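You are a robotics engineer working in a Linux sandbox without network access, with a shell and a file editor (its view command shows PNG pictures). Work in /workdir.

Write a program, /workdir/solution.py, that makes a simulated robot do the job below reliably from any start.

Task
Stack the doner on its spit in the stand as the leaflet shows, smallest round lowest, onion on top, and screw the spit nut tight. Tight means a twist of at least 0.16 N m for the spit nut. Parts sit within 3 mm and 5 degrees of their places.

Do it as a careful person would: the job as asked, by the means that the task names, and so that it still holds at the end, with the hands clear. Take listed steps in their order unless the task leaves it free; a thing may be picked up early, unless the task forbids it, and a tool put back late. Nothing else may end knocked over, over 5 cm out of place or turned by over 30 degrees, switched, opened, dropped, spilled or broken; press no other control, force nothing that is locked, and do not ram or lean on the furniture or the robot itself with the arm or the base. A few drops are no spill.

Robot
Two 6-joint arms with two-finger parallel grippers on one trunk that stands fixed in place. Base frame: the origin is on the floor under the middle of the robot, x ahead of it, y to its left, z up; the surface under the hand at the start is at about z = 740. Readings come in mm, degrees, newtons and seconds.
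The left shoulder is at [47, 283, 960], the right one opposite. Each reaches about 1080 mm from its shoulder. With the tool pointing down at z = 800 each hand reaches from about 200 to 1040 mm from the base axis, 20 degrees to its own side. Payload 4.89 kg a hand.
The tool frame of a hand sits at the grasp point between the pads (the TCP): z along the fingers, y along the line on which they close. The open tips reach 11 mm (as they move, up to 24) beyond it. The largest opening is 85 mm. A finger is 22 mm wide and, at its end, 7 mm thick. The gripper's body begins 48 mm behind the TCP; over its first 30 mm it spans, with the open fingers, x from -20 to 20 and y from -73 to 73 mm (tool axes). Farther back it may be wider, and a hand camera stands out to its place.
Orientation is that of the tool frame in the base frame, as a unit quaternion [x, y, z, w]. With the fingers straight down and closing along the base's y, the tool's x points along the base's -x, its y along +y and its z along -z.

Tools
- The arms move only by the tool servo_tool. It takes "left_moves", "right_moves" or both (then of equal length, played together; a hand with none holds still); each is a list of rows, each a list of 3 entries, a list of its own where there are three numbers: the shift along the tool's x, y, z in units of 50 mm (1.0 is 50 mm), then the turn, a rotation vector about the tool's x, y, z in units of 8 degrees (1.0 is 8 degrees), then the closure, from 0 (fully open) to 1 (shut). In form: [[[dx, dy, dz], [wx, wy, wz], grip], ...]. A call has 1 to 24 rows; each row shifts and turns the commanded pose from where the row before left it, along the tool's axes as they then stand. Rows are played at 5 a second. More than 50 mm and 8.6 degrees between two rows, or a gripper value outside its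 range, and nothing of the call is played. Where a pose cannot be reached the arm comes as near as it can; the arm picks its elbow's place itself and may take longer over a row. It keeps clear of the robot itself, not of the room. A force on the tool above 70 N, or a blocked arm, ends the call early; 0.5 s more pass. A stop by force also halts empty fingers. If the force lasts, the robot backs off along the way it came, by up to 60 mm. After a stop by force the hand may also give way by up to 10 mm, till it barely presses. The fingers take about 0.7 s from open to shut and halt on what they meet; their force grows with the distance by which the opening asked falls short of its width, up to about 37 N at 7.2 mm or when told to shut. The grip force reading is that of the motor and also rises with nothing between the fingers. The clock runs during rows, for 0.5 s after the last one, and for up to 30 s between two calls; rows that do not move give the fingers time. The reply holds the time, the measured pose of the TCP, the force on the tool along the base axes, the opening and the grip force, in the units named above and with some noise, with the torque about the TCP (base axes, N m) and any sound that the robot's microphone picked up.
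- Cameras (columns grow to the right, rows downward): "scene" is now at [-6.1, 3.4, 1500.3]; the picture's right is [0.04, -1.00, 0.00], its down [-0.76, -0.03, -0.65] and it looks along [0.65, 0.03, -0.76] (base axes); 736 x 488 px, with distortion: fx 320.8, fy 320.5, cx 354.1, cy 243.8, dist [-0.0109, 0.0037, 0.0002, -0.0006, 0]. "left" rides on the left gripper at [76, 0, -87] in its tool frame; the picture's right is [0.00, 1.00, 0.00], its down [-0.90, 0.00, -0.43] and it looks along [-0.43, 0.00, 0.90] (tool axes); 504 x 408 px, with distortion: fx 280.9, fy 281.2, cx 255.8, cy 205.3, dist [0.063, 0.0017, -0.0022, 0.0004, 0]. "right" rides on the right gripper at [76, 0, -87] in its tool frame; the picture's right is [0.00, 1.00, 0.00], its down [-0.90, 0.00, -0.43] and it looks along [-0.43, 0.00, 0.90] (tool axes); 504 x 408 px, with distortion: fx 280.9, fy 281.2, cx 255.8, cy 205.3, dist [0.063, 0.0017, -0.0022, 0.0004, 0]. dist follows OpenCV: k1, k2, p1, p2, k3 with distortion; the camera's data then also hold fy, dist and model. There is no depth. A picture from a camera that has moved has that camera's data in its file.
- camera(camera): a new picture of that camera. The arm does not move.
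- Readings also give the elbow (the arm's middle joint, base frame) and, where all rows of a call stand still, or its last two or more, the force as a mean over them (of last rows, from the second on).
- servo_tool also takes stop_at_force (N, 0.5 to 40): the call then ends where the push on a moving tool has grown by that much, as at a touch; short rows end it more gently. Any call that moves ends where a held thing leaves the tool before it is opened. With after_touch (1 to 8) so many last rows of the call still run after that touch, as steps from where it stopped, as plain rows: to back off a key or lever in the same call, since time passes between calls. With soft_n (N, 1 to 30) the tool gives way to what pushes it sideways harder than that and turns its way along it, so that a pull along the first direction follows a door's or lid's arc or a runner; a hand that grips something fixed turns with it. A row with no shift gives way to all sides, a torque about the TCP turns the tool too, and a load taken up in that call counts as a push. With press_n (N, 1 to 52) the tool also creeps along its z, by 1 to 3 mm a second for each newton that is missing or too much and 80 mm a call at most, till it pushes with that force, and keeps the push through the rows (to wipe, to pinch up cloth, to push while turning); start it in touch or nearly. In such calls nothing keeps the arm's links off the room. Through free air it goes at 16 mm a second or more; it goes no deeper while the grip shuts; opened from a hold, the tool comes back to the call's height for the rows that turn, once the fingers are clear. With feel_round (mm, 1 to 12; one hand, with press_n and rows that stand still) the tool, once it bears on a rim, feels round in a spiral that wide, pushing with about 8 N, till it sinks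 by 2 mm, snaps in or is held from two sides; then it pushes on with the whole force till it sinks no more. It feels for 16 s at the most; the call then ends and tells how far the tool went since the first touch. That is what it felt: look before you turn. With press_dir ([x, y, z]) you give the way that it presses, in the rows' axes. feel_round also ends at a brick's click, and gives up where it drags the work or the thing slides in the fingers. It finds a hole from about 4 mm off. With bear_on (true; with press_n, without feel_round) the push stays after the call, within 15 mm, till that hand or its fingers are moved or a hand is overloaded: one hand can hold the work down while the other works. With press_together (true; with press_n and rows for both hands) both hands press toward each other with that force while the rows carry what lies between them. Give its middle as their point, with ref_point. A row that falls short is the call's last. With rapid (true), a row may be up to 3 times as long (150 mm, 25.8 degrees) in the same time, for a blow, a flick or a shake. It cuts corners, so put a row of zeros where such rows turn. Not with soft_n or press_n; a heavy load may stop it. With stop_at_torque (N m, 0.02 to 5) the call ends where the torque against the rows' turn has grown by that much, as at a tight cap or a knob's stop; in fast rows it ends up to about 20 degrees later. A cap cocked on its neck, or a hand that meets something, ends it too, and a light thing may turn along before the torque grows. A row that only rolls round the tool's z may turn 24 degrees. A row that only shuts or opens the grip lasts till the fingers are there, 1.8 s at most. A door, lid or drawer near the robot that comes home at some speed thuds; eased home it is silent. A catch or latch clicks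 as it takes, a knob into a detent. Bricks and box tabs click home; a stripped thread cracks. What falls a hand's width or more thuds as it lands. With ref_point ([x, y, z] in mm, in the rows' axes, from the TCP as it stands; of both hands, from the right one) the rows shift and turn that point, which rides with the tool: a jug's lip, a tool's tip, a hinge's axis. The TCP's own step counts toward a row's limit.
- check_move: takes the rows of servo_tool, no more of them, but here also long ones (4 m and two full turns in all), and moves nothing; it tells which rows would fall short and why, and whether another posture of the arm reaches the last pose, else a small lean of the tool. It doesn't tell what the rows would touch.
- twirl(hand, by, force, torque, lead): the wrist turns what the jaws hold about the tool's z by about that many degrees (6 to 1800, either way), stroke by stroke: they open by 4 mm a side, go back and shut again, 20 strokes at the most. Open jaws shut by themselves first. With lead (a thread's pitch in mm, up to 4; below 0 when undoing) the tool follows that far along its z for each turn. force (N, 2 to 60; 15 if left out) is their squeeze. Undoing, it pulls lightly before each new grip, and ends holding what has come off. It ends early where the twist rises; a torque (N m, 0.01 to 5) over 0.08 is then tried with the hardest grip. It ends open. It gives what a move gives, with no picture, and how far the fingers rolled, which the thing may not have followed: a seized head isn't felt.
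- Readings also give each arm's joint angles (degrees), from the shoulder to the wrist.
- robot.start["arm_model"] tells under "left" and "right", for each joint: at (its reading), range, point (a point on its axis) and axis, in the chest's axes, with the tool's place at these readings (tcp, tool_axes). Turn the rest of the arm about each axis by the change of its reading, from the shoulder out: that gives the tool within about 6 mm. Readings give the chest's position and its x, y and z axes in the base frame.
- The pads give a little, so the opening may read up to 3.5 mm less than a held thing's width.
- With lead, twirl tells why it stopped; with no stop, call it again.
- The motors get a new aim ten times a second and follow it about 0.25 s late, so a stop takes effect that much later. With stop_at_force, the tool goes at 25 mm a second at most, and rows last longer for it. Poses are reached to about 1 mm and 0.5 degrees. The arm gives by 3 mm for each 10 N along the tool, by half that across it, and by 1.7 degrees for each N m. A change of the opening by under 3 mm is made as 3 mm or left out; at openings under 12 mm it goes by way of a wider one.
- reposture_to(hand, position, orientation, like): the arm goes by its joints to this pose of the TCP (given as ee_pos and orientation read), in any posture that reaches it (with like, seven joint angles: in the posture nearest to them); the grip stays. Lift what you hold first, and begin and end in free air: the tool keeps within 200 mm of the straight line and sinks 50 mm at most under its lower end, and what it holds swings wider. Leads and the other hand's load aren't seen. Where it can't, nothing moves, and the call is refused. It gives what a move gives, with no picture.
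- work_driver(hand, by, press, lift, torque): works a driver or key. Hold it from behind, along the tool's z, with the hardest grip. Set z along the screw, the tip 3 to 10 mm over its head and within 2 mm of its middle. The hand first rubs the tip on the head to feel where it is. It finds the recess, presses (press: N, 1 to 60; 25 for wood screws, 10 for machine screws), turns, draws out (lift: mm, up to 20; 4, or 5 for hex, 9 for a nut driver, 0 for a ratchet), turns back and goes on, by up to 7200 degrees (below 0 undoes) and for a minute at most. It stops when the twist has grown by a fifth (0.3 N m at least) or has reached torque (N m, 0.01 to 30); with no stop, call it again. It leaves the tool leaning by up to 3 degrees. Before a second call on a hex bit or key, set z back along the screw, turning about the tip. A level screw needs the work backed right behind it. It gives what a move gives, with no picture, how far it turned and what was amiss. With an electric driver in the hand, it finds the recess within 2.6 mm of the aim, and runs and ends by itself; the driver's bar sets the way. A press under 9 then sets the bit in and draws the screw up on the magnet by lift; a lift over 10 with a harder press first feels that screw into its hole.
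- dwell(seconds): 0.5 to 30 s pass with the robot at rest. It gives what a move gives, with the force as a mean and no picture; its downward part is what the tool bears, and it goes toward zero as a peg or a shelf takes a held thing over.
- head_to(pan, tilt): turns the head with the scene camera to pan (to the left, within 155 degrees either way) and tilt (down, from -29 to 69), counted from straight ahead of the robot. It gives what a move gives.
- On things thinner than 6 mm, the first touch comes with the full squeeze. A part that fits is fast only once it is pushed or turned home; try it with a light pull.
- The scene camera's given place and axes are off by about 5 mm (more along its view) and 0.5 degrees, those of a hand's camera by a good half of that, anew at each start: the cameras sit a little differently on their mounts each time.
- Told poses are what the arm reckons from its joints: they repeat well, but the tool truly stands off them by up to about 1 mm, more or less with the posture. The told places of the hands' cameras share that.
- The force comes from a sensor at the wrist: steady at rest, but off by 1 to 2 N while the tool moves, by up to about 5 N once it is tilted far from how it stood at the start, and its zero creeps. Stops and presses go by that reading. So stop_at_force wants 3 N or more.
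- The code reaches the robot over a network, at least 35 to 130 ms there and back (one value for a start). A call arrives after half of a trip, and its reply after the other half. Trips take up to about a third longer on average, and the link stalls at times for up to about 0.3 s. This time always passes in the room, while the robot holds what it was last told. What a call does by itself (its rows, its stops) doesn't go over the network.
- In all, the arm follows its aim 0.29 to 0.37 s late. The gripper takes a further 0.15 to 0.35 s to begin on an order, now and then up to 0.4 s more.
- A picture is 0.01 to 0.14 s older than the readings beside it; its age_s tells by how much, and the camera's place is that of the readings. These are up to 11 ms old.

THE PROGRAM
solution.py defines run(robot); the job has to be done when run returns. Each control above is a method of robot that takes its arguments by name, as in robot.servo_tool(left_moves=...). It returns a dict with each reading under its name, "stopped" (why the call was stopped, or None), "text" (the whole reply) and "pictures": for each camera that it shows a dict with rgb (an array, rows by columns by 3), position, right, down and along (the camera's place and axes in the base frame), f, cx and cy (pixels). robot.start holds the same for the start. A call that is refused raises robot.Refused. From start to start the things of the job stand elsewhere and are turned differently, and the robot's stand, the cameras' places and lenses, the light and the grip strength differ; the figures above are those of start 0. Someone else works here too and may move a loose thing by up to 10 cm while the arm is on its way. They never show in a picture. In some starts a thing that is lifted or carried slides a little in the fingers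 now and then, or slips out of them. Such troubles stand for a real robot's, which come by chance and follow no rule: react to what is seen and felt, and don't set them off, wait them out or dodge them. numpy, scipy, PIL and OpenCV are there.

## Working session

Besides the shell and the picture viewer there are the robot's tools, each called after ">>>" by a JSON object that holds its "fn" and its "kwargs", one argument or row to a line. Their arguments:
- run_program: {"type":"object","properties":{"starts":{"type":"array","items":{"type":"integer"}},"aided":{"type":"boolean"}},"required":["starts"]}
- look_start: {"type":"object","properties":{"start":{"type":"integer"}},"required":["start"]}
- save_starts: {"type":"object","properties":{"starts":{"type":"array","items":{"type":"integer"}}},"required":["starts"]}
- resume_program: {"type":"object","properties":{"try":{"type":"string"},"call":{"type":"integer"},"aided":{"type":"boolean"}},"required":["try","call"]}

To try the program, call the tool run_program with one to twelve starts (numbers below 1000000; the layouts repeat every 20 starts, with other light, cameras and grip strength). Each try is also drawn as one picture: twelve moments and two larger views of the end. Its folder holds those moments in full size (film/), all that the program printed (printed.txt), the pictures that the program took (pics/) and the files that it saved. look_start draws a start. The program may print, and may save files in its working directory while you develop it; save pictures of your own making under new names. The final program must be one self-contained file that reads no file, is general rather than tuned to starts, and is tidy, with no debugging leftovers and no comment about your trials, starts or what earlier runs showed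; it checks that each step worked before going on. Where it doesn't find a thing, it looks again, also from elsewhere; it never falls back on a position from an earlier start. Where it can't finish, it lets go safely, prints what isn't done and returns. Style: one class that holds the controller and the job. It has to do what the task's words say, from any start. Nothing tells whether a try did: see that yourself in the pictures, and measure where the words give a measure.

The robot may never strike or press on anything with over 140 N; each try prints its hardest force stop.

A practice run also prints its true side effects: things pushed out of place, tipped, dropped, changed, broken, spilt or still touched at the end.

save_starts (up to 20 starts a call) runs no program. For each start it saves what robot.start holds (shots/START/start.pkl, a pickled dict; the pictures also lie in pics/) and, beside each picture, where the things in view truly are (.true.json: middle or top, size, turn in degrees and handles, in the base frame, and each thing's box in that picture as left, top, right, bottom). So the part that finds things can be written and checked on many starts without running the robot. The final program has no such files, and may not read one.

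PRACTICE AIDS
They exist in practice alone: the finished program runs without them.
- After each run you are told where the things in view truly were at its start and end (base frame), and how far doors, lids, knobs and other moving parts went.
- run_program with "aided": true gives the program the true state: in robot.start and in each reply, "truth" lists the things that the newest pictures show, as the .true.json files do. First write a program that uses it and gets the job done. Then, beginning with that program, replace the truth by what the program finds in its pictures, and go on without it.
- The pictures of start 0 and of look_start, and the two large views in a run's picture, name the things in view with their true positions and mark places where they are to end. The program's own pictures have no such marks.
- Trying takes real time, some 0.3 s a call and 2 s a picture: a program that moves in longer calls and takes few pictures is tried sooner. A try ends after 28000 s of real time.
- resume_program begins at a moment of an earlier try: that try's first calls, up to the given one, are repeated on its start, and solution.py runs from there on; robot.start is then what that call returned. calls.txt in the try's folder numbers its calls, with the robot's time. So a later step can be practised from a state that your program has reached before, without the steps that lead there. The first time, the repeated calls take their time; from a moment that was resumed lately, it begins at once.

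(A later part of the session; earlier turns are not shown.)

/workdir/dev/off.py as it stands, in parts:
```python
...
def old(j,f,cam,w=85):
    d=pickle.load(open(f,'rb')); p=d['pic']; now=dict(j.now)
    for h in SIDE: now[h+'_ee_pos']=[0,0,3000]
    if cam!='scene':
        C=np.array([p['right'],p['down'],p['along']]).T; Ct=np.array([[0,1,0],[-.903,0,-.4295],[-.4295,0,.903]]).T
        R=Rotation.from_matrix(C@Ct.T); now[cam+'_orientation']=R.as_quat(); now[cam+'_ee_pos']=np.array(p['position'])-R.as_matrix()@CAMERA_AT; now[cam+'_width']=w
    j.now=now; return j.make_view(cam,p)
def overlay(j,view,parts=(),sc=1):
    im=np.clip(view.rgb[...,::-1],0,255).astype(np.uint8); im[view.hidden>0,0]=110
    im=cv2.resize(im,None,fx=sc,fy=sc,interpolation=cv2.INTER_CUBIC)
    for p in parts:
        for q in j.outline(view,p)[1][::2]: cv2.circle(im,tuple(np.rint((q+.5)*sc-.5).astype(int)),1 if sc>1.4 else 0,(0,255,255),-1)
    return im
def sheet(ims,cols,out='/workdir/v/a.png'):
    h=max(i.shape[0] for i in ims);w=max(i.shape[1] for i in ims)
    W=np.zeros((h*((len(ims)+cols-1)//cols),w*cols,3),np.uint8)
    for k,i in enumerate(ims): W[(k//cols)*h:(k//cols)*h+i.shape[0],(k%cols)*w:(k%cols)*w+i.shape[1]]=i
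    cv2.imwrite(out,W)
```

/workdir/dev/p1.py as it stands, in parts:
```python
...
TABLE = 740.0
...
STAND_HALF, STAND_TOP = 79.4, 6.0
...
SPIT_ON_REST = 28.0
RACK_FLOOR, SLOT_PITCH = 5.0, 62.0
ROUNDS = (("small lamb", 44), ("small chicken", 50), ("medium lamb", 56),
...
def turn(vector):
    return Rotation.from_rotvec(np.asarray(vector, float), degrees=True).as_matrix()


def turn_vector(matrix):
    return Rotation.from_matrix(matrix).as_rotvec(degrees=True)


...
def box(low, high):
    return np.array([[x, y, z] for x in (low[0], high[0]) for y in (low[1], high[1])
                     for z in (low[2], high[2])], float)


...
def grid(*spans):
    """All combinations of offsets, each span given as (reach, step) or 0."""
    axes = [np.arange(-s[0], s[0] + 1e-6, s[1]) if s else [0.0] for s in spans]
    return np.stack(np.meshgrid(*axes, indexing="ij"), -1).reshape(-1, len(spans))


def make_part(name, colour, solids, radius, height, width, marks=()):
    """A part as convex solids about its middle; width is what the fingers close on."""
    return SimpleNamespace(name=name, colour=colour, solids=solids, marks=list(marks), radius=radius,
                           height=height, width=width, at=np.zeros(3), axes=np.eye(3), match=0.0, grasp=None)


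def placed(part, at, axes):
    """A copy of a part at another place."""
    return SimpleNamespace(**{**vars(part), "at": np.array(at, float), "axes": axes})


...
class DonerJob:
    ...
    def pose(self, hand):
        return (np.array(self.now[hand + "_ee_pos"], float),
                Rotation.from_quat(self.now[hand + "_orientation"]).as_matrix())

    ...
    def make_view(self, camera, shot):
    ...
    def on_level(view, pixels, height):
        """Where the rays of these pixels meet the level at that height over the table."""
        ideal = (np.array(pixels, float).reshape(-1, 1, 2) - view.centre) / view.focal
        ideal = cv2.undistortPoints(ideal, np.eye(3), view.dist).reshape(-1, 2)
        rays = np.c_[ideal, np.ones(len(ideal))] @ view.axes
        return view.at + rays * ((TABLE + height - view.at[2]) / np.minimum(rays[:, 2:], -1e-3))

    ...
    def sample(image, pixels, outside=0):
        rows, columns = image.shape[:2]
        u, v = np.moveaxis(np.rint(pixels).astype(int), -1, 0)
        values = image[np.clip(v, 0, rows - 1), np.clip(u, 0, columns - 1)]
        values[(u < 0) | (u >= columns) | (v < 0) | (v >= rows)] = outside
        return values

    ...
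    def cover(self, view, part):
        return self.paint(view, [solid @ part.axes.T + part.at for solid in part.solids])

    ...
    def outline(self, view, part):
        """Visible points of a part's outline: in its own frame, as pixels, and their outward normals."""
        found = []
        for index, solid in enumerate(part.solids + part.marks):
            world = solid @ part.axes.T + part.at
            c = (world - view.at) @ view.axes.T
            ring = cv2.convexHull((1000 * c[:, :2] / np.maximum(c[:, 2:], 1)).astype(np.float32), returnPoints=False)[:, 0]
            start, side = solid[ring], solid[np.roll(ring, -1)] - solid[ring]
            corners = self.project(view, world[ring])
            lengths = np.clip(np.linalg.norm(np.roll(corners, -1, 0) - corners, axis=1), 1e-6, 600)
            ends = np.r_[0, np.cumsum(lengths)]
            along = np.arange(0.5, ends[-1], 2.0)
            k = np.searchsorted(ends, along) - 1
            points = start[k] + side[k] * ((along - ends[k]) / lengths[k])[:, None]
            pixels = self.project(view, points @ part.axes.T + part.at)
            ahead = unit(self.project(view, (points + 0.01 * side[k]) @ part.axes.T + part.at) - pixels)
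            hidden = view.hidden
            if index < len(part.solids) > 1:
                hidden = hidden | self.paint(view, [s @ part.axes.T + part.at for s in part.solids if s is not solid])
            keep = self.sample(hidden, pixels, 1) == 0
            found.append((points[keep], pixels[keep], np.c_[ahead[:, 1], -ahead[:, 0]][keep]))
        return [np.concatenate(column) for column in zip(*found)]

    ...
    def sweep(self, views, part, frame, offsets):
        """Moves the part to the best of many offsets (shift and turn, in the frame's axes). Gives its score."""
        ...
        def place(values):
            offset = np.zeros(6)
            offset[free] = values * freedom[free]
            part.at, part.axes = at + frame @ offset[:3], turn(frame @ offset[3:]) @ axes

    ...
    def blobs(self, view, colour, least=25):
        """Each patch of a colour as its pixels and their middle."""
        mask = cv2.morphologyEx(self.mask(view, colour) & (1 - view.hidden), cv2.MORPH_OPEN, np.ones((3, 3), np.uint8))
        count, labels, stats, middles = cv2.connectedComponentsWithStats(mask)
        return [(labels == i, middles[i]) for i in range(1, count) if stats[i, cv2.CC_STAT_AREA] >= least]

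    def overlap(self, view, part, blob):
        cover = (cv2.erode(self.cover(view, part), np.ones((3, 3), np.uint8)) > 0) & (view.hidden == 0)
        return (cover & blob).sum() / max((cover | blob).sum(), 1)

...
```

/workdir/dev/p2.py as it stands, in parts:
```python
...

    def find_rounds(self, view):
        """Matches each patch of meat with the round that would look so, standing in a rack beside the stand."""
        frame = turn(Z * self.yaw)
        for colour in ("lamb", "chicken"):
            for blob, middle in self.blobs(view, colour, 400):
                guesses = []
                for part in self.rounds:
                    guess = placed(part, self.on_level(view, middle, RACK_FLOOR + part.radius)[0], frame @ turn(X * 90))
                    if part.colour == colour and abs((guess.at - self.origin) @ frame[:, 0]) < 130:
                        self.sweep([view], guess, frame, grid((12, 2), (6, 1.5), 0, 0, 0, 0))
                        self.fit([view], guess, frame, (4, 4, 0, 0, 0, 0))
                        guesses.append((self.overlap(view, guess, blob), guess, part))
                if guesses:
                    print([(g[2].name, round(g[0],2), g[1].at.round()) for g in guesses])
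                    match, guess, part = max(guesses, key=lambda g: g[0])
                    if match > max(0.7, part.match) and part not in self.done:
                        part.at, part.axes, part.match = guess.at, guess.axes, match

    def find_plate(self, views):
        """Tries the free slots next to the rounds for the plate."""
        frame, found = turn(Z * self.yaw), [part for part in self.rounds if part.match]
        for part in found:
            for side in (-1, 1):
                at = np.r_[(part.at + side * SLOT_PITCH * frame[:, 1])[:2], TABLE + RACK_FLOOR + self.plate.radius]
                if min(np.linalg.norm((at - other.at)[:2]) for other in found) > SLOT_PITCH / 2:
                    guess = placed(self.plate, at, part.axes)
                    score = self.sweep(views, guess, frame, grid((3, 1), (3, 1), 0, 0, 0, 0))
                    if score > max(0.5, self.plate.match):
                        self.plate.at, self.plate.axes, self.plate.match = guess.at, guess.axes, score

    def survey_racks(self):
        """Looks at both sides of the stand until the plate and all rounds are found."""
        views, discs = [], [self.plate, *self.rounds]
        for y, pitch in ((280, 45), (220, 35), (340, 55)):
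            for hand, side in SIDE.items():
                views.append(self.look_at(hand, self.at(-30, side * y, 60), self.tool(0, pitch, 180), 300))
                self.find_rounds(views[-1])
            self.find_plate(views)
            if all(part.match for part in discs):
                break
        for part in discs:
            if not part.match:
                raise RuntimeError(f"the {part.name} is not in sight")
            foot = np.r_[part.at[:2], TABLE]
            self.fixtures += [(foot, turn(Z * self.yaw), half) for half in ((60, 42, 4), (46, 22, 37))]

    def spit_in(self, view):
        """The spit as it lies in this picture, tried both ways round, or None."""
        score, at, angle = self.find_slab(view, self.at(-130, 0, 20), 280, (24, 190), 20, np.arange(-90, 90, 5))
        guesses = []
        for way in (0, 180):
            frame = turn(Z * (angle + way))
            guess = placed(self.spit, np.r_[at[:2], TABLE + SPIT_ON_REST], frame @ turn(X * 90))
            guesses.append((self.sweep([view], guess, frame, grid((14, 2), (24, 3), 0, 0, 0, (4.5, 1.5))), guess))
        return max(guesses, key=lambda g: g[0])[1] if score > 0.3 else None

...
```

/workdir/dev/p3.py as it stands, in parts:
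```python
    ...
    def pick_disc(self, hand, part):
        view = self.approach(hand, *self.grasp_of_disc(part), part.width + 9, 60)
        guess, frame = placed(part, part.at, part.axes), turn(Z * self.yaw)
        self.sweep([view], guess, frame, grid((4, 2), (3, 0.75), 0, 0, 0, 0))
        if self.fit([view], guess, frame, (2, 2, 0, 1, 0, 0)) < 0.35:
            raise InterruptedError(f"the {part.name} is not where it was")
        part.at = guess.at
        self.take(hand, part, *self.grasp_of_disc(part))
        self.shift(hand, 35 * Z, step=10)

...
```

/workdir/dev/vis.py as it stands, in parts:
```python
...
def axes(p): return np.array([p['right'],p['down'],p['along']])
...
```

View /workdir/v/a.png

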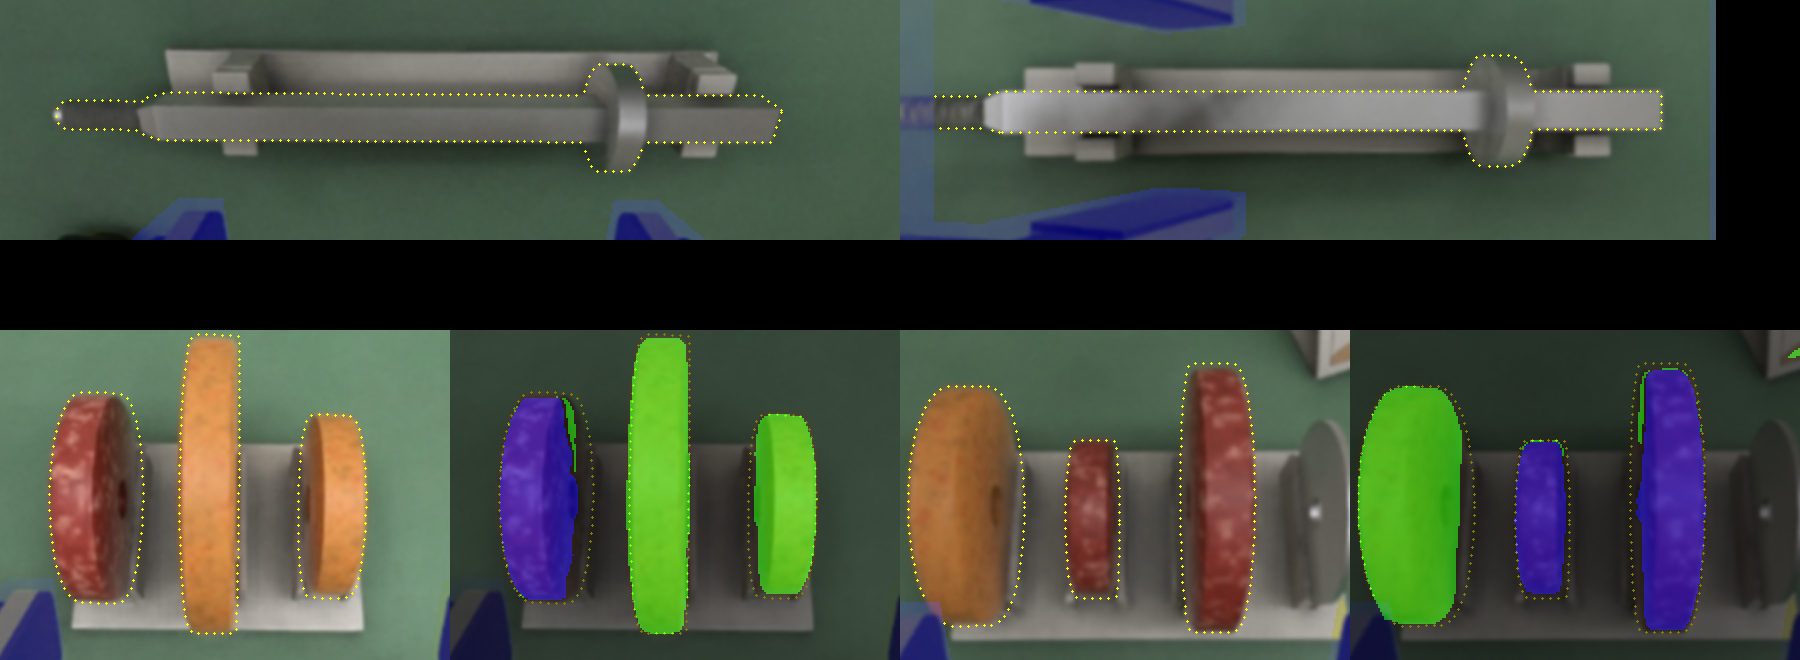

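```bash
cd /workdir/dev; python3 - <<'E'
s=open('p1.py').read()
s=s.replace('''            keep = self.sample(hidden, pixels, 1) == 0
''','''            keep = (self.sample(hidden, pixels, 1) == 0) & (points @ part.axes[2] + part.at[2] > TABLE + part.sunk)
''')
s=s.replace('''    return SimpleNamespace(name=name, colour=colour, solids=solids, marks=list(marks), radius=radius,
                           height=height, width=width, at=np.zeros(3), axes=np.eye(3), match=0.0, grasp=None)''','''    return SimpleNamespace(name=name, colour=colour, solids=solids, marks=list(marks), radius=radius, height=height,
                           width=width, at=np.zeros(3), axes=np.eye(3), match=0.0, sunk=-10.0, grasp=None)''')
s=s.replace('''    """A part as convex solids about its middle; width is what the fingers close on."""''','''    """A part as convex solids about its middle. The fingers close on its width; up to sunk a rack hides it."""''')
s=s.replace('''def placed(part, at, axes):
    """A copy of a part at another place."""
    return SimpleNamespace(**{**vars(part), "at": np.array(at, float), "axes": axes})''','''def placed(part, at, axes, **changes):
    """A copy of a part at another place."""
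    return SimpleNamespace(**{**vars(part), "at": np.array(at, float), "axes": axes, **changes})''')
s=s.replace('RACK_FLOOR, SLOT_PITCH = 5.0, 62.0','RACK_FLOOR, RACK_WALL, SLOT_PITCH = 5.0, 42.0, 62.0')
open('p1.py','w').write(s)
s=open('p2.py').read()
a=s.index('    def find_rounds'); b=s.index('    def survey_racks')
s=s[:a]+'''    def find_rounds(self, view):
        """Matches each patch of meat with the round that would look as long, standing in a rack beside the stand."""
        frame = turn(Z * self.yaw)
        for colour in ("lamb", "chicken"):
            for blob, middle in self.blobs(view, colour, 400):
                for part in self.rounds:
                    at = self.on_level(view, middle, RACK_FLOOR + part.radius)[0]
                    if part.colour != colour or abs((at - self.origin) @ frame[:, 0]) > 130:
                        continue
                    guess = placed(part, at, frame @ turn(X * 90), sunk=RACK_WALL)
                    self.sweep([view], guess, frame, grid((12, 2), (8, 1), 0, 0, 0, 0))
                    self.fit([view], guess, frame, (4, 4, 0, 0, 0, 0))
                    lengths = blob.any(1).sum() + 3, self.cover(view, guess).any(1).sum()
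                    match = min(lengths) / max(lengths)
                    if match > max(0.93, part.match) and self.overlap(view, guess, blob) > 0.55:
                        part.at, part.axes, part.match = guess.at, guess.axes, match

    def find_plate(self, views):
        """Tries the free slots next to the rounds for the plate."""
        frame, found = turn(Z * self.yaw), [part for part in self.rounds if part.match]
        for part in found:
            for side in (-1, 1):
                at = np.r_[(part.at + side * SLOT_PITCH * frame[:, 1])[:2], TABLE + RACK_FLOOR + self.plate.radius]
                if min(np.linalg.norm((at - other.at)[:2]) for other in found) > SLOT_PITCH / 2:
                    guess = placed(self.plate, at, part.axes, sunk=RACK_WALL)
                    score = self.sweep(views, guess, frame, grid((1, 1), (3, 1), 0, 0, 0, 0))
                    if score > max(0.5, self.plate.match):
                        self.plate.at, self.plate.axes, self.plate.match = guess.at, guess.axes, score

'''+s[b:]
s=s.replace("[1] if score > 0.3 else None","[1] if score > 0.5 else None")
open('p2.py','w').write(s)
s=open('p3.py').read()
s=s.replace('''        guess, frame = placed(part, part.at, part.axes), turn(Z * self.yaw)
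        self.sweep([view], guess, frame, grid((4, 2), (3, 0.75), 0, 0, 0, 0))
        if self.fit([view], guess, frame, (2, 2, 0, 1, 0, 0)) < 0.35:''','''        guess, frame = placed(part, part.at, part.axes, sunk=RACK_WALL), turn(Z * self.yaw)
        self.sweep([view], guess, frame, grid(0, (3, 0.75), 0, 0, 0, 0))
        if self.fit([view], guess, frame, (0 if part is self.plate else 1, 2, 0, 0.5, 0, 0)) < 0.35:''')
open('p3.py','w').write(s)
E
python3 t1.py 2>&1 | tail -8
cat > dbg.py <<'E'


# ---------------------------------------------------------------- development harness
import pickle, time, sys, traceback
np.set_printoptions(precision=2, suppress=True, linewidth=200)


class Debug(DonerJob):
    count = 0
    truth = {}

    def say(self, *a):
        print(f"[{self.now['time_s']:6.1f} {time.time() - self.t0:5.0f}]", *a, flush=True)

    def look(self, camera):
        reply = self.robot.camera(camera=camera)
        view = self.make_view(camera, reply["pictures"][camera])
        self.truth = {t["name"]: t for t in reply.get("truth", [])}
        self.count += 1
        view.id, view.drawn = self.count, 0
        shot = {k: v for k, v in reply["pictures"][camera].items() if k != "rgb"}
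        cv2.imwrite(f"v{view.id:03d}.png", np.ascontiguousarray(reply["pictures"][camera]["rgb"][..., ::-1]))
        pickle.dump(dict(camera=camera, shot=shot, now={k: v for k, v in self.now.items() if k != "pictures"}, mount=self.mount,
                         white=self.white, origin=self.origin, yaw=self.yaw, tip=self.tip, truth=self.truth,
                         parts=[(p.at, p.axes, p.grasp, p.match) for p in self.parts], done=len(self.done)), open(f"v{view.id:03d}.pkl", "wb"))
        return view

    def fit(self, views, part, frame, freedom):
        before = part.at
        share = super().fit(views, part, frame, freedom)
        who = sys._getframe(1).f_code.co_name
        if who not in ("find_rounds", "stand_in"):
            true = [t for n, t in self.truth.items() if part.name in n and not (part.name == "spit" and n != "doner spit")]
            self.say(" fit", who, part.name, [v.id for v in views], f"{share:.2f}", part.at, "by", part.at - before, "axis", part.axes[:, 2],
                     *(("err", part.at - true[0]["centre"], "tilt", true[0].get("tilt")) if true else ()))
            ims = []
            for v in views:
                im = cv2.resize(np.clip(v.rgb[..., ::-1], 0, 255).astype(np.uint8), None, fx=2, fy=2, interpolation=cv2.INTER_CUBIC)
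                for q in self.outline(v, part)[1][::2]:
                    cv2.circle(im, tuple(int(n) for n in np.rint(q * 2 + .5)), 1, (0, 255, 255), -1)
                ims.append(im)
            cv2.imwrite(f"f{max(v.id for v in views):03d}_{who}.jpg", np.hstack(ims))
        return share

    def play(self, hand, rows, **options):
        try:
            return super().play(hand, rows, **options)
        finally:
            n = self.now
            if n["stopped"] or options or (n[hand + "_finger_force"] > 2 and len(rows) > 1):
                self.say("  ", hand, sys._getframe(2).f_code.co_name, n[hand + "_ee_pos"], "F", n[hand + "_contact_force"], "T", n[hand + "_wrist_torque"], "w", n[hand + "_width"], n[hand + "_finger_force"], (n["stopped"] or "")[:110])
            if "ound" in n["text"].replace("round", ""):
                self.say("SOUND", n["text"][-200:].replace("\n", " "))

    def measure_grasp(self, hand):
        part = self.held[hand]; old = part.grasp
        out = super().measure_grasp(hand)
        self.say(" grasp", part.name, old[0], "->", part.grasp[0], "turn", turn_vector(part.grasp[1] @ old[1].T))
        return out

    def twist(self, hand):
        t = super().twist(hand)
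        self.say("   twist", t, self.now[hand + "_contact_force"], self.now[hand + "_joint angles"][6])
        return t

    def solve_mount(self, hand, views):
        out = super().solve_mount(hand, views)
        self.say("mount", hand, len(views), out, self.mount[hand])
        return out

    def install(self, part):
        self.say("=====", part.name, part.at, round(part.match, 2))
        return super().install(part)


def run(robot):
    job = Debug(robot)
    job.t0 = time.time()
    try:
        job.run()
    except Exception:
        traceback.print_exc(file=sys.stdout)
    job.say("end")
E
cat > build.sh <<'E'
#!/bin/bash
cd /workdir/dev
if [ "$1" = final ]; then cat p1.py p2.py p3.py > ../solution.py; else cat p1.py p2.py p3.py dbg.py > ../solution.py; fi
python3 -m py_compile ../solution.py && wc -l ../solution.py
E
chmod +x build.sh; ./build.sh; rm -rf ../__pycache__
```

```text
0.20671653747558594
plate [645.84 192.11 795.  ] 0.91
small lamb round [644.83 314.63 789.  ] 0.99
small chicken round [ 647.7  -315.89  795.  ] 1.0
medium lamb round [ 648.48 -194.47  801.  ] 0.98
medium chicken round [646.59 375.33 807.  ] 0.99
large lamb round [644.84 254.11 813.  ] 0.98
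large chicken round [ 649.07 -256.33  819.  ] 1.0
1083 ../solution.py
```

>>> {"fn": "run_program", "kwargs": {
  "starts": [3],
  "aided": true
}}

```text
start 3: the program ran to its end; ended at 162 s after 106 calls; force stops 0; side effects: dn plate is still touched; picture: runs/010_start3/film.png
truly, at the start (base frame, mm): doner spit middle [498.0, -2.0, 768.0], turned 90.0 degrees; spit plate middle [647.0, 191.0, 795.0], turned 0.0 degrees; small lamb round middle [647.0, 315.0, 789.0], turned 0.0 degrees; small chicken round middle [649.0, -317.0, 795.0], turned 0.0 degrees; medium lamb round middle [648.0, -193.0, 801.0], turned 0.0 degrees; medium chicken round middle [647.0, 377.0, 807.0], turned 0.0 degrees; large lamb round middle [647.0, 253.0, 813.0], turned 0.0 degrees; large chicken round middle [649.0, -255.0, 819.0], turned 0.0 degrees; cored onion half middle [525.0, -369.0, 753.0], turned 94.0 degrees; spit nut middle [579.0, -134.0, 754.0], turned -151.0 degrees; leaflet middle [923.0, -1.0, 873.0], turned -71.0 degrees
truly, at the end (base frame, mm): doner spit middle [678.0, 7.0, 865.0], turned 0.0 degrees; spit plate middle [546.0, 387.0, 1033.0], turned -174.0 degrees; small lamb round middle [647.0, 315.0, 789.0], turned 0.0 degrees; small chicken round middle [649.0, -317.0, 795.0], turned 0.0 degrees; medium lamb round middle [648.0, -193.0, 801.0], turned 0.0 degrees; medium chicken round middle [647.0, 377.0, 807.0], turned 0.0 degrees; large lamb round middle [647.0, 253.0, 813.0], turned 0.0 degrees; large chicken round middle [649.0, -255.0, 819.0], turned 0.0 degrees; cored onion half middle [525.0, -369.0, 753.0], turned 94.0 degrees; spit nut middle [579.0, -134.0, 754.0], turned -151.0 degrees
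 w 4.1 22.7 
[ 137.2   160]  fit measure_grasp plate [29, 30] 0.92 [ 678.26    5.82 1005.58] by [ 0.21 -0.1   0.27] axis [-0.  0. -1.] err [ 3.26  3.82 -1.42] tilt 179
[ 137.2   160]  grasp plate [-5.03  1.23 47.32] -> [-5.08  0.96 47.55] turn [ 0.02  0.01 -0.1 ]
[ 138.4   162]    left lower [635.7, 30.3, 989.7] F [0.7, 2.1, 2.0] T [0.35, 0.67, -0.29] w 4.1 22.5 
[ 140.9   165]    left lower [636.3, 30.3, 956.0] F [1.0, 2.6, 5.0] T [0.31, 0.58, -0.35] w 4.1 22.3 stopped in row 1 (left hand): the force on the tool changed by as much as was asked; the commanded pose now li
[ 142.4   168]    left lower [635.8, 28.9, 1006.0] F [0.4, 2.6, 1.3] T [0.29, 0.58, -0.34] w 4.1 22.3 
[ 143.5   169]    left lower [635.8, 27.2, 989.9] F [0.9, 3.2, 2.3] T [0.38, 0.7, -0.44] w 4.1 22.5 
[ 144.9   171]    left lower [636.1, 27.1, 982.5] F [1.0, 2.3, 4.6] T [0.32, 0.59, -0.35] w 4.1 22.3 stopped in row 1 (left hand): the force on the tool changed by as much as was asked; the commanded pose now li
[ 146.2   174]    left lower [635.4, 29.6, 1006.1] F [0.5, 3.0, 1.7] T [0.33, 0.62, -0.39] w 4.1 21.9 
[ 146.2   175]  fit measure_grasp plate [31, 32] 0.91 [ 677.48    6.23 1005.18] by [-0.99  0.67 -0.21] axis [-0.01  0.   -1.  ] err [ 3.48  3.23 -0.82] tilt 179
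[ 146.2   175]  grasp plate [-5.08  0.96 47.55] -> [-5.06  1.16 47.86] turn [0.06 0.46 0.04]
[ 147.5   177]    left lower [638.3, 30.3, 989.9] F [0.9, 2.5, 2.1] T [0.33, 0.65, -0.35] w 4.1 22.3 
[ 150.0   181]    left lower [638.2, 30.1, 956.3] F [1.2, 2.8, 3.9] T [0.26, 0.51, -0.39] w 4.1 22.2 stopped in row 2 (left hand): the force on the tool changed by as much as was asked; the commanded pose now li
[ 151.5   184]    left lower [635.5, 29.4, 1006.1] F [1.7, 2.8, 1.2] T [0.29, 0.58, -0.46] w 4.1 21.6 
[ 152.6   186]    left lower [632.5, 27.7, 989.9] F [1.4, 2.7, 2.0] T [0.34, 0.66, -0.42] w 4.1 21.9 
[ 154.0   188]    left lower [633.4, 27.8, 982.7] F [0.9, 2.6, 2.8] T [0.31, 0.57, -0.36] w 4.1 22.6 stopped in row 1 (left hand): the force on the tool changed by as much as was asked; the commanded pose now li
stopping: the plate does not go into its place
[ 155.3   192]    left shift [600.0, 50.6, 982.1] F [1.5, 2.2, 4.2] T [0.25, 0.5, -0.39] w 4.1 22.4 
[ 159.2   200]    left park [507.3, 387.1, 1060.6] F [0.8, -2.5, -0.2] T [0.16, 0.44, 0.27] w 4.1 22.0 
not done: plate, small lamb round, small chicken round, medium lamb round, medium chicken round, large lamb round, large chicken round, onion, nut
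[ 161.9   207] end
```

```bash
cd /workdir/runs/010_start3; head -48 printed.txt | cut -c1-210; ls | head -80 | tr '\n' ' '
```

```text
[  25.9    26] mount left 5 [677.68   6.91   0.13] [ 0.1  -2.42 -0.93 -0.07  0.17  0.12]
[  46.6    47] mount right 5 [678.04   7.43   0.33] [-2.04  2.63 -3.54  0.44  0.31 -0.43]
[  46.6    47] ===== spit [0. 0. 0.] 0.0
[  50.5    51]  fit pick_spit spit [14] 0.86 [498.41  -1.37 765.36] by [ 2.54 -0.03 -2.64] axis [ 0.01 -1.    0.  ] err [ 0.41  0.63 -2.64] tilt 90
[  56.4    56]  fit pick_spit spit [14, 15] 0.90 [498.16  -0.85 766.1 ] by [-0.24  0.52  0.74] axis [ 0.01 -1.    0.  ] err [ 0.16  1.15 -1.9 ] tilt 90
[  60.5    59]    right take [498.5, -7.6, 776.3] F [0.2, 0.1, -0.1] T [0.01, 0.05, 0.02] w 39.6 0.2 
[  64.0    62]    right shift [498.2, -7.2, 816.3] F [0.0, -0.3, -4.1] T [0.04, 0.03, -0.02] w 12.0 24.9 
[  65.9    65]    right install_spit [498.4, -7.0, 970.0] F [-0.1, 0.5, -3.4] T [-0.1, 0.01, -0.02] w 12.0 25.3 
[  69.6    70]    right install_spit [667.9, 7.0, 975.9] F [1.2, 1.1, -3.8] T [0.0, 0.01, -0.12] w 12.0 25.1 
[  74.2    75]    right lower [668.0, 6.6, 933.4] F [1.9, 0.5, -3.1] T [0.06, 0.14, -0.04] w 12.0 24.6 
[  74.2    77]  fit measure_grasp spit [16, 17] 0.93 [675.09   6.77 928.12] by [-0.41  0.07 -0.03] axis [-0. -0.  1.] err [-0.91 -0.23  1.12] tilt 0
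[  74.2    77]  grasp spit [ 0.81 -0.   12.12] -> [1.05 0.07 8.78] turn [-0.02  0.09 -0.09]
[  75.7    79]    right lower [670.3, 7.4, 915.8] F [1.2, 0.1, -2.5] T [0.08, 0.17, 0.0] w 12.0 24.3 
[  78.7    83]    right lower [670.9, 7.1, 870.6] F [1.3, -0.3, 0.0] T [0.15, -0.04, 0.09] w 12.0 24.8 stopped in row 2 (right hand): the force on the tool changed by as much as was asked; the commanded pose no
[  93.5    96]  fit find_tip tip [18, 19] 0.71 [677.76   5.72 976.7 ] by [-0.1  -0.45 -2.3 ] axis [0. 0. 1.]
[  98.9   103] ===== plate [646.61 191.03 795.  ] 0.89
[ 105.8   110]  fit pick_disc plate [22] 0.99 [646.61 190.73 795.  ] by [ 0.  -0.3  0. ] axis [ 0.   -1.    0.01] err [-0.39 -0.27  0.  ] tilt 90
[ 109.7   113]    left take [603.6, 190.3, 810.9] F [1.1, -1.3, 2.8] T [0.0, 0.47, 0.17] w 13.2 0.1 
[ 113.4   121]    left shift [603.1, 190.6, 846.0] F [1.7, -2.2, 0.2] T [0.03, 0.58, 0.26] w 4.1 22.4 
[ 115.8   125]    left install_disc [602.9, 190.9, 1040.0] F [1.5, -2.1, 0.4] T [0.04, 0.59, 0.26] w 4.1 22.5 
[ 120.1   132]    left install_disc [640.5, 31.6, 1024.0] F [0.4, 2.5, 2.1] T [0.33, 0.68, -0.31] w 4.1 22.3 
[ 121.2   134]    left lower [640.2, 31.7, 1007.0] F [1.1, 2.7, 1.9] T [0.36, 0.65, -0.4] w 4.1 22.1 
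[ 121.2   135]  fit measure_grasp plate [23, 24] 0.92 [ 681.95    8.58 1006.03] by [ 1.72  2.4  -0.96] axis [-0.02  0.   -1.  ] err [ 2.95  2.58 -0.97] tilt 179
[ 121.2   135]  grasp plate [-0.24 -0.   45.95] -> [-4.69  0.97 47.5 ] turn [-1.13 -0.2  -0.38]
[ 122.5   137]    left lower [636.1, 29.6, 990.3] F [0.8, 2.2, 2.1] T [0.35, 0.67, -0.3] w 4.1 22.3 
[ 123.9   139]    left lower [636.4, 29.0, 982.0] F [0.8, 2.6, 4.2] T [0.37, 0.64, -0.33] w 4.1 21.9 stopped in row 1 (left hand): the force on the tool changed by as much as was asked; the commanded pose now l
[ 125.2   140]    left lower [636.1, 29.1, 1006.6] F [0.8, 2.1, 1.6] T [0.31, 0.61, -0.31] w 4.1 21.8 
[ 125.2   142]  fit measure_grasp plate [25, 26] 0.92 [ 677.93    6.34 1005.86] by [ 0.1   0.42 -0.4 ] axis [-0.01 -0.   -1.  ] err [ 2.93  3.34 -1.14] tilt 180
[ 125.2   142]  grasp plate [-4.69  0.97 47.5 ] -> [-5.09  1.37 47.34] turn [-0.1  -0.69 -0.08]
[ 126.5   143]    left lower [636.1, 29.0, 990.1] F [0.4, 2.7, 2.4] T [0.39, 0.72, -0.32] w 4.1 22.2 
[ 128.0   145]    left lower [636.2, 28.9, 982.3] F [1.1, 2.9, 4.2] T [0.33, 0.61, -0.4] w 4.1 22.5 stopped in row 1 (left hand): the force on the tool changed by as much as was asked; the commanded pose now li
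[ 129.3   147]    left lower [635.8, 28.1, 1006.5] F [0.3, 2.9, 2.4] T [0.4, 0.72, -0.36] w 4.1 22.2 
[ 129.3   148]  fit measure_grasp plate [27, 28] 0.93 [ 677.38    4.94 1005.9 ] by [-0.05 -0.03  0.14] axis [-0.  0. -1.] err [ 3.38  3.94 -1.1 ] tilt 179
[ 129.3   148]  grasp plate [-5.09  1.37 47.34] -> [-5.03  1.23 47.32] turn [ 0.1  -0.54  0.06]
[ 130.6   150]    left lower [636.6, 27.9, 990.3] F [0.7, 2.7, 2.3] T [0.37, 0.69, -0.35] w 4.1 22.1 
[ 132.0   152]    left lower [637.5, 28.3, 982.3] F [0.7, 3.4, 4.4] T [0.28, 0.48, -0.42] w 4.1 21.8 stopped in row 1 (left hand): the force on the tool changed by as much as was asked; the commanded pose now l
[ 133.3   154]    left lower [636.0, 28.4, 1005.8] F [1.0, 2.6, 2.2] T [0.37, 0.68, -0.36] w 4.1 22.0 
[ 134.4   156]    left lower [634.2, 28.5, 990.5] F [0.6, 2.3, 2.4] T [0.4, 0.71, -0.29] w 4.1 21.9 
[ 135.8   157]    left lower [634.3, 28.5, 982.6] F [0.8, 2.6, 4.0] T [0.35, 0.63, -0.34] w 4.1 22.7 stopped in row 1 (left hand): the force on the tool changed by as much as was asked; the commanded pose now l
[ 137.2   159]    left lower [636.2, 28.6, 1005.9] F [0.8, 2.8, 1.6] T [0.31, 0.62, -0.4] w 4.1 22.7 
[ 137.2   160]  fit measure_grasp plate [29, 30] 0.92 [ 678.26    5.82 1005.58] by [ 0.21 -0.1   0.27] axis [-0.  0. -1.] err [ 3.26  3.82 -1.42] tilt 179
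[ 137.2   160]  grasp plate [-5.03  1.23 47.32] -> [-5.08  0.96 47.55] turn [ 0.02  0.01 -0.1 ]
[ 138.4   162]    left lower [635.7, 30.3, 989.7] F [0.7, 2.1, 2.0] T [0.35, 0.67, -0.29] w 4.1 22.5 
[ 140.9   165]    left lower [636.3, 30.3, 956.0] F [1.0, 2.6, 5.0] T [0.31, 0.58, -0.35] w 4.1 22.3 stopped in row 1 (left hand): the force on the tool changed by as much as was asked; the commanded pose now l
[ 142.4   168]    left lower [635.8, 28.9, 1006.0] F [0.4, 2.6, 1.3] T [0.29, 0.58, -0.34] w 4.1 22.3 
[ 143.5   169]    left lower [635.8, 27.2, 989.9] F [0.9, 3.2, 2.3] T [0.38, 0.7, -0.44] w 4.1 22.5 
[ 144.9   171]    left lower [636.1, 27.1, 982.5] F [1.0, 2.3, 4.6] T [0.32, 0.59, -0.35] w 4.1 22.3 stopped in row 1 (left hand): the force on the tool changed by as much as was asked; the commanded pose now l
[ 146.2   174]    left lower [635.4, 29.6, 1006.1] F [0.5, 3.0, 1.7] T [0.33, 0.62, -0.39] w 4.1 21.9 
calls.txt f014_pick_spit.jpg f015_pick_spit.jpg f017_measure_grasp.jpg f019_find_tip.jpg f022_pick_disc.jpg f024_measure_grasp.jpg f026_measure_grasp.jpg f028_measure_grasp.jpg f030_measure_grasp.jpg f032_measure_grasp.jpg film film.png pics printed.txt solution.py v001.pkl v001.png v002.pkl v002.png v003.pkl v003.png v004.pkl v004.png v005.pkl v005.png v006.pkl v006.png v007.pkl v007.png v008.pkl v008.png v009.pkl v009.png v010.pkl v010.png v011.pkl v011.png v012.pkl v012.png v013.pkl v013.png v014.pkl v014.png v015.pkl v015.png v016.pkl v016.png v017.pkl v017.png v018.pkl v018.png v019.pkl v019.png v020.pkl v020.png v021.pkl v021.png v022.pkl v022.png v023.pkl v023.png v024.pkl v024.png v025.pkl v025.png v026.pkl v026.png v027.pkl v027.png v028.pkl v028.png v029.pkl v029.png v030.pkl v030.png v031.pkl v031.png v032.pkl v032.png 
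```

```bash
cd /workdir/runs/010_start3; python3 - <<'E'
import cv2,numpy as np
a=cv2.imread('f026_measure_grasp.jpg'); b=cv2.imread('f019_find_tip.jpg'); c=cv2.imread('f017_measure_grasp.jpg')
r1=np.hstack([a[150:650,200:800],a[150:650,1208:1808]])
r2=np.hstack([cv2.resize(b[350:600,400:600],None,fx=1.5,fy=1.5),cv2.resize(b[350:600,1408:1608],None,fx=1.5,fy=1.5),cv2.resize(c[100:700,350:650],(188,375)),cv2.resize(c[0:816,1108:1908],(412,375))])
cv2.imwrite('/workdir/v/a.png',np.vstack([r1,r2]))
E
```

```text
(no output)
```

View /workdir/v/a.png

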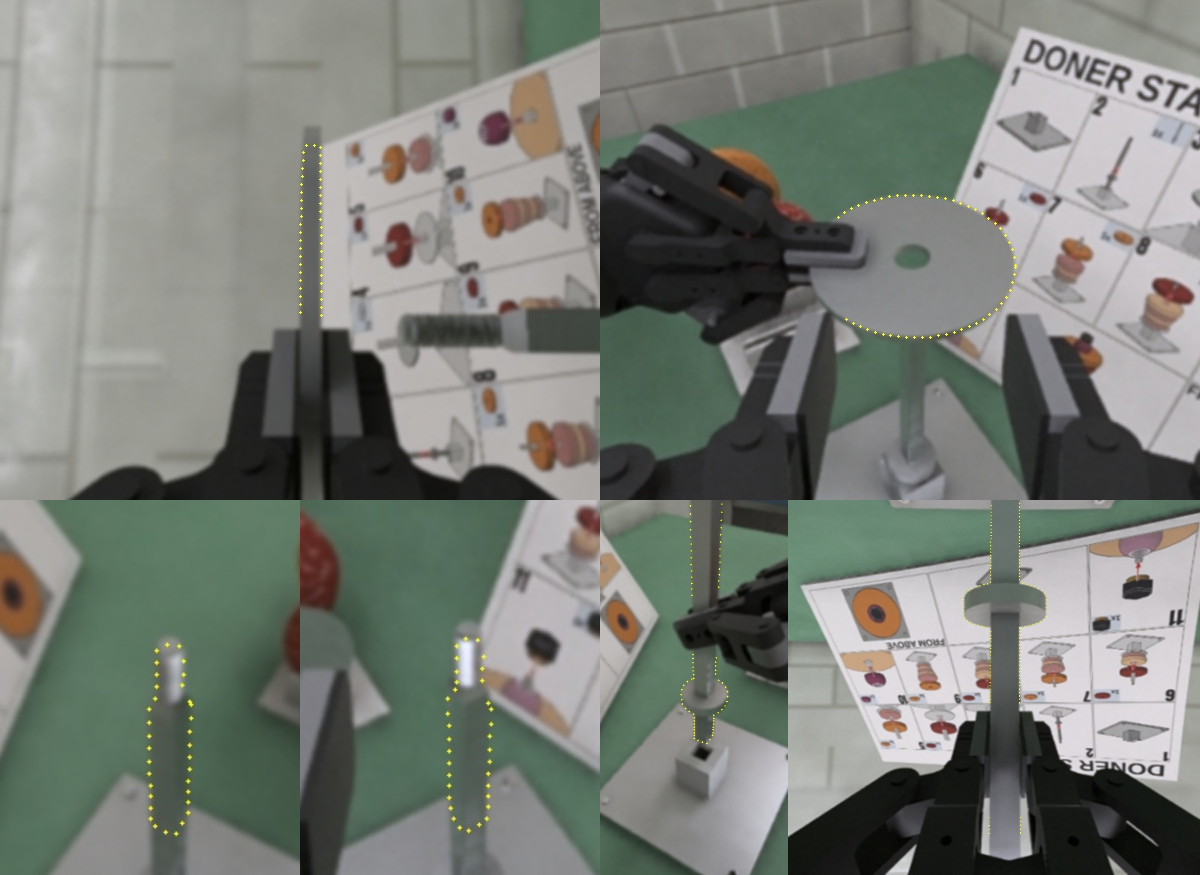

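```bash
cd /workdir/dev; cat >> off.py <<'E'
def load(run,i,j=None):
    d=pickle.load(open(f'/workdir/runs/{run}/v{i:03d}.pkl','rb'))
    if j is None:
        j=job(d['now']); j.mount,j.white,j.origin,j.yaw,j.tip=d['mount'],d['white'],d['origin'],d['yaw'],d['tip']; j.balanced=set(j.mount)
        for p,(a,x,g,m) in zip(j.parts,d['parts']): p.at,p.axes,p.grasp,p.match=a,x,g,m
        j.done=j.parts[:d['done']]
    j.now=d['now']; v=j.make_view(d['camera'],dict(d['shot'],rgb=cv2.imread(f'/workdir/runs/{run}/v{i:03d}.png')[...,::-1])); v.truth=d['truth']; v.now=d['now']
    return j,v
E
cat > t4.py <<'E'
from off import *
run='010_start3'; j,_=load(run,26)
ims=[]
stand = make_part("stand", None, [box((-STAND_HALF, -STAND_HALF, 0), (STAND_HALF, STAND_HALF, 0))], 0, 0, 0); stand.at=np.array([677.8,7.3,746])
sp=placed(j.spit,[677.8,7.3,865],np.eye(3))
for i in (18,19,25,26):
    _,v=load(run,i,j); h=v.camera; at,ax=j.pose(h)
    print(i,h,'cam in tool',ax.T@(v.told[0]-at),(v.told[1]@ax).round(3).tolist(),j.now[h+'_joint angles'],v.truth.get('doner spit'))
    ims.append(overlay(j,v,[stand,sp],2)[150:,250:750])
sheet(ims[:3],3)
E
python3 t4.py
```

```text
18 left cam in tool [ 76.7    0.06 -86.52] [[0.001, 1.0, -0.0], [-0.902, 0.001, -0.431], [-0.431, 0.001, 0.902]] [-6.0, 14.5, 0.0, 93.7, -19.7, -29.9, -34.0] {'name': 'doner spit', 'centre': [678.0, 7.0, 865.0], 'size': [36.0, 36.0, 234.0], 'yaw': 0.0, 'tilt': 0, 'foot_top_z': [748.0, 982.0]}
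19 right cam in tool [ 76.54  -0.52 -86.71] [[-0.001, 1.0, 0.0], [-0.903, -0.001, -0.43], [-0.43, -0.001, 0.903]] [-4.2, 15.1, 0.0, 92.8, -19.0, -31.2, -32.4] {'name': 'doner spit', 'centre': [678.0, 7.0, 865.0], 'size': [36.0, 36.0, 234.0], 'yaw': 0.0, 'tilt': 0, 'foot_top_z': [748.0, 982.0]}
25 left cam in tool [ 76.89   0.03 -86.65] [[0.002, 1.0, -0.002], [-0.903, 0.001, -0.429], [-0.429, 0.002, 0.903]] [16.7, 18.9, 0.0, 112.3, 42.0, -72.0, -90.1] {'name': 'doner spit', 'centre': [678.0, 7.0, 865.0], 'size': [36.0, 36.0, 234.0], 'yaw': 0.0, 'tilt': 0, 'foot_top_z': [748.0, 982.0]}
26 right cam in tool [ 76.38  -0.49 -86.88] [[-0.0, 1.0, 0.001], [-0.903, -0.0, -0.43], [-0.43, -0.001, 0.903]] [-4.3, 15.0, 0.0, 93.0, -18.7, -30.8, -32.5] {'name': 'doner spit', 'centre': [678.0, 7.0, 865.0], 'size': [36.0, 36.0, 234.0], 'yaw': 0.0, 'tilt': 0, 'foot_top_z': [748.0, 982.0]}
```

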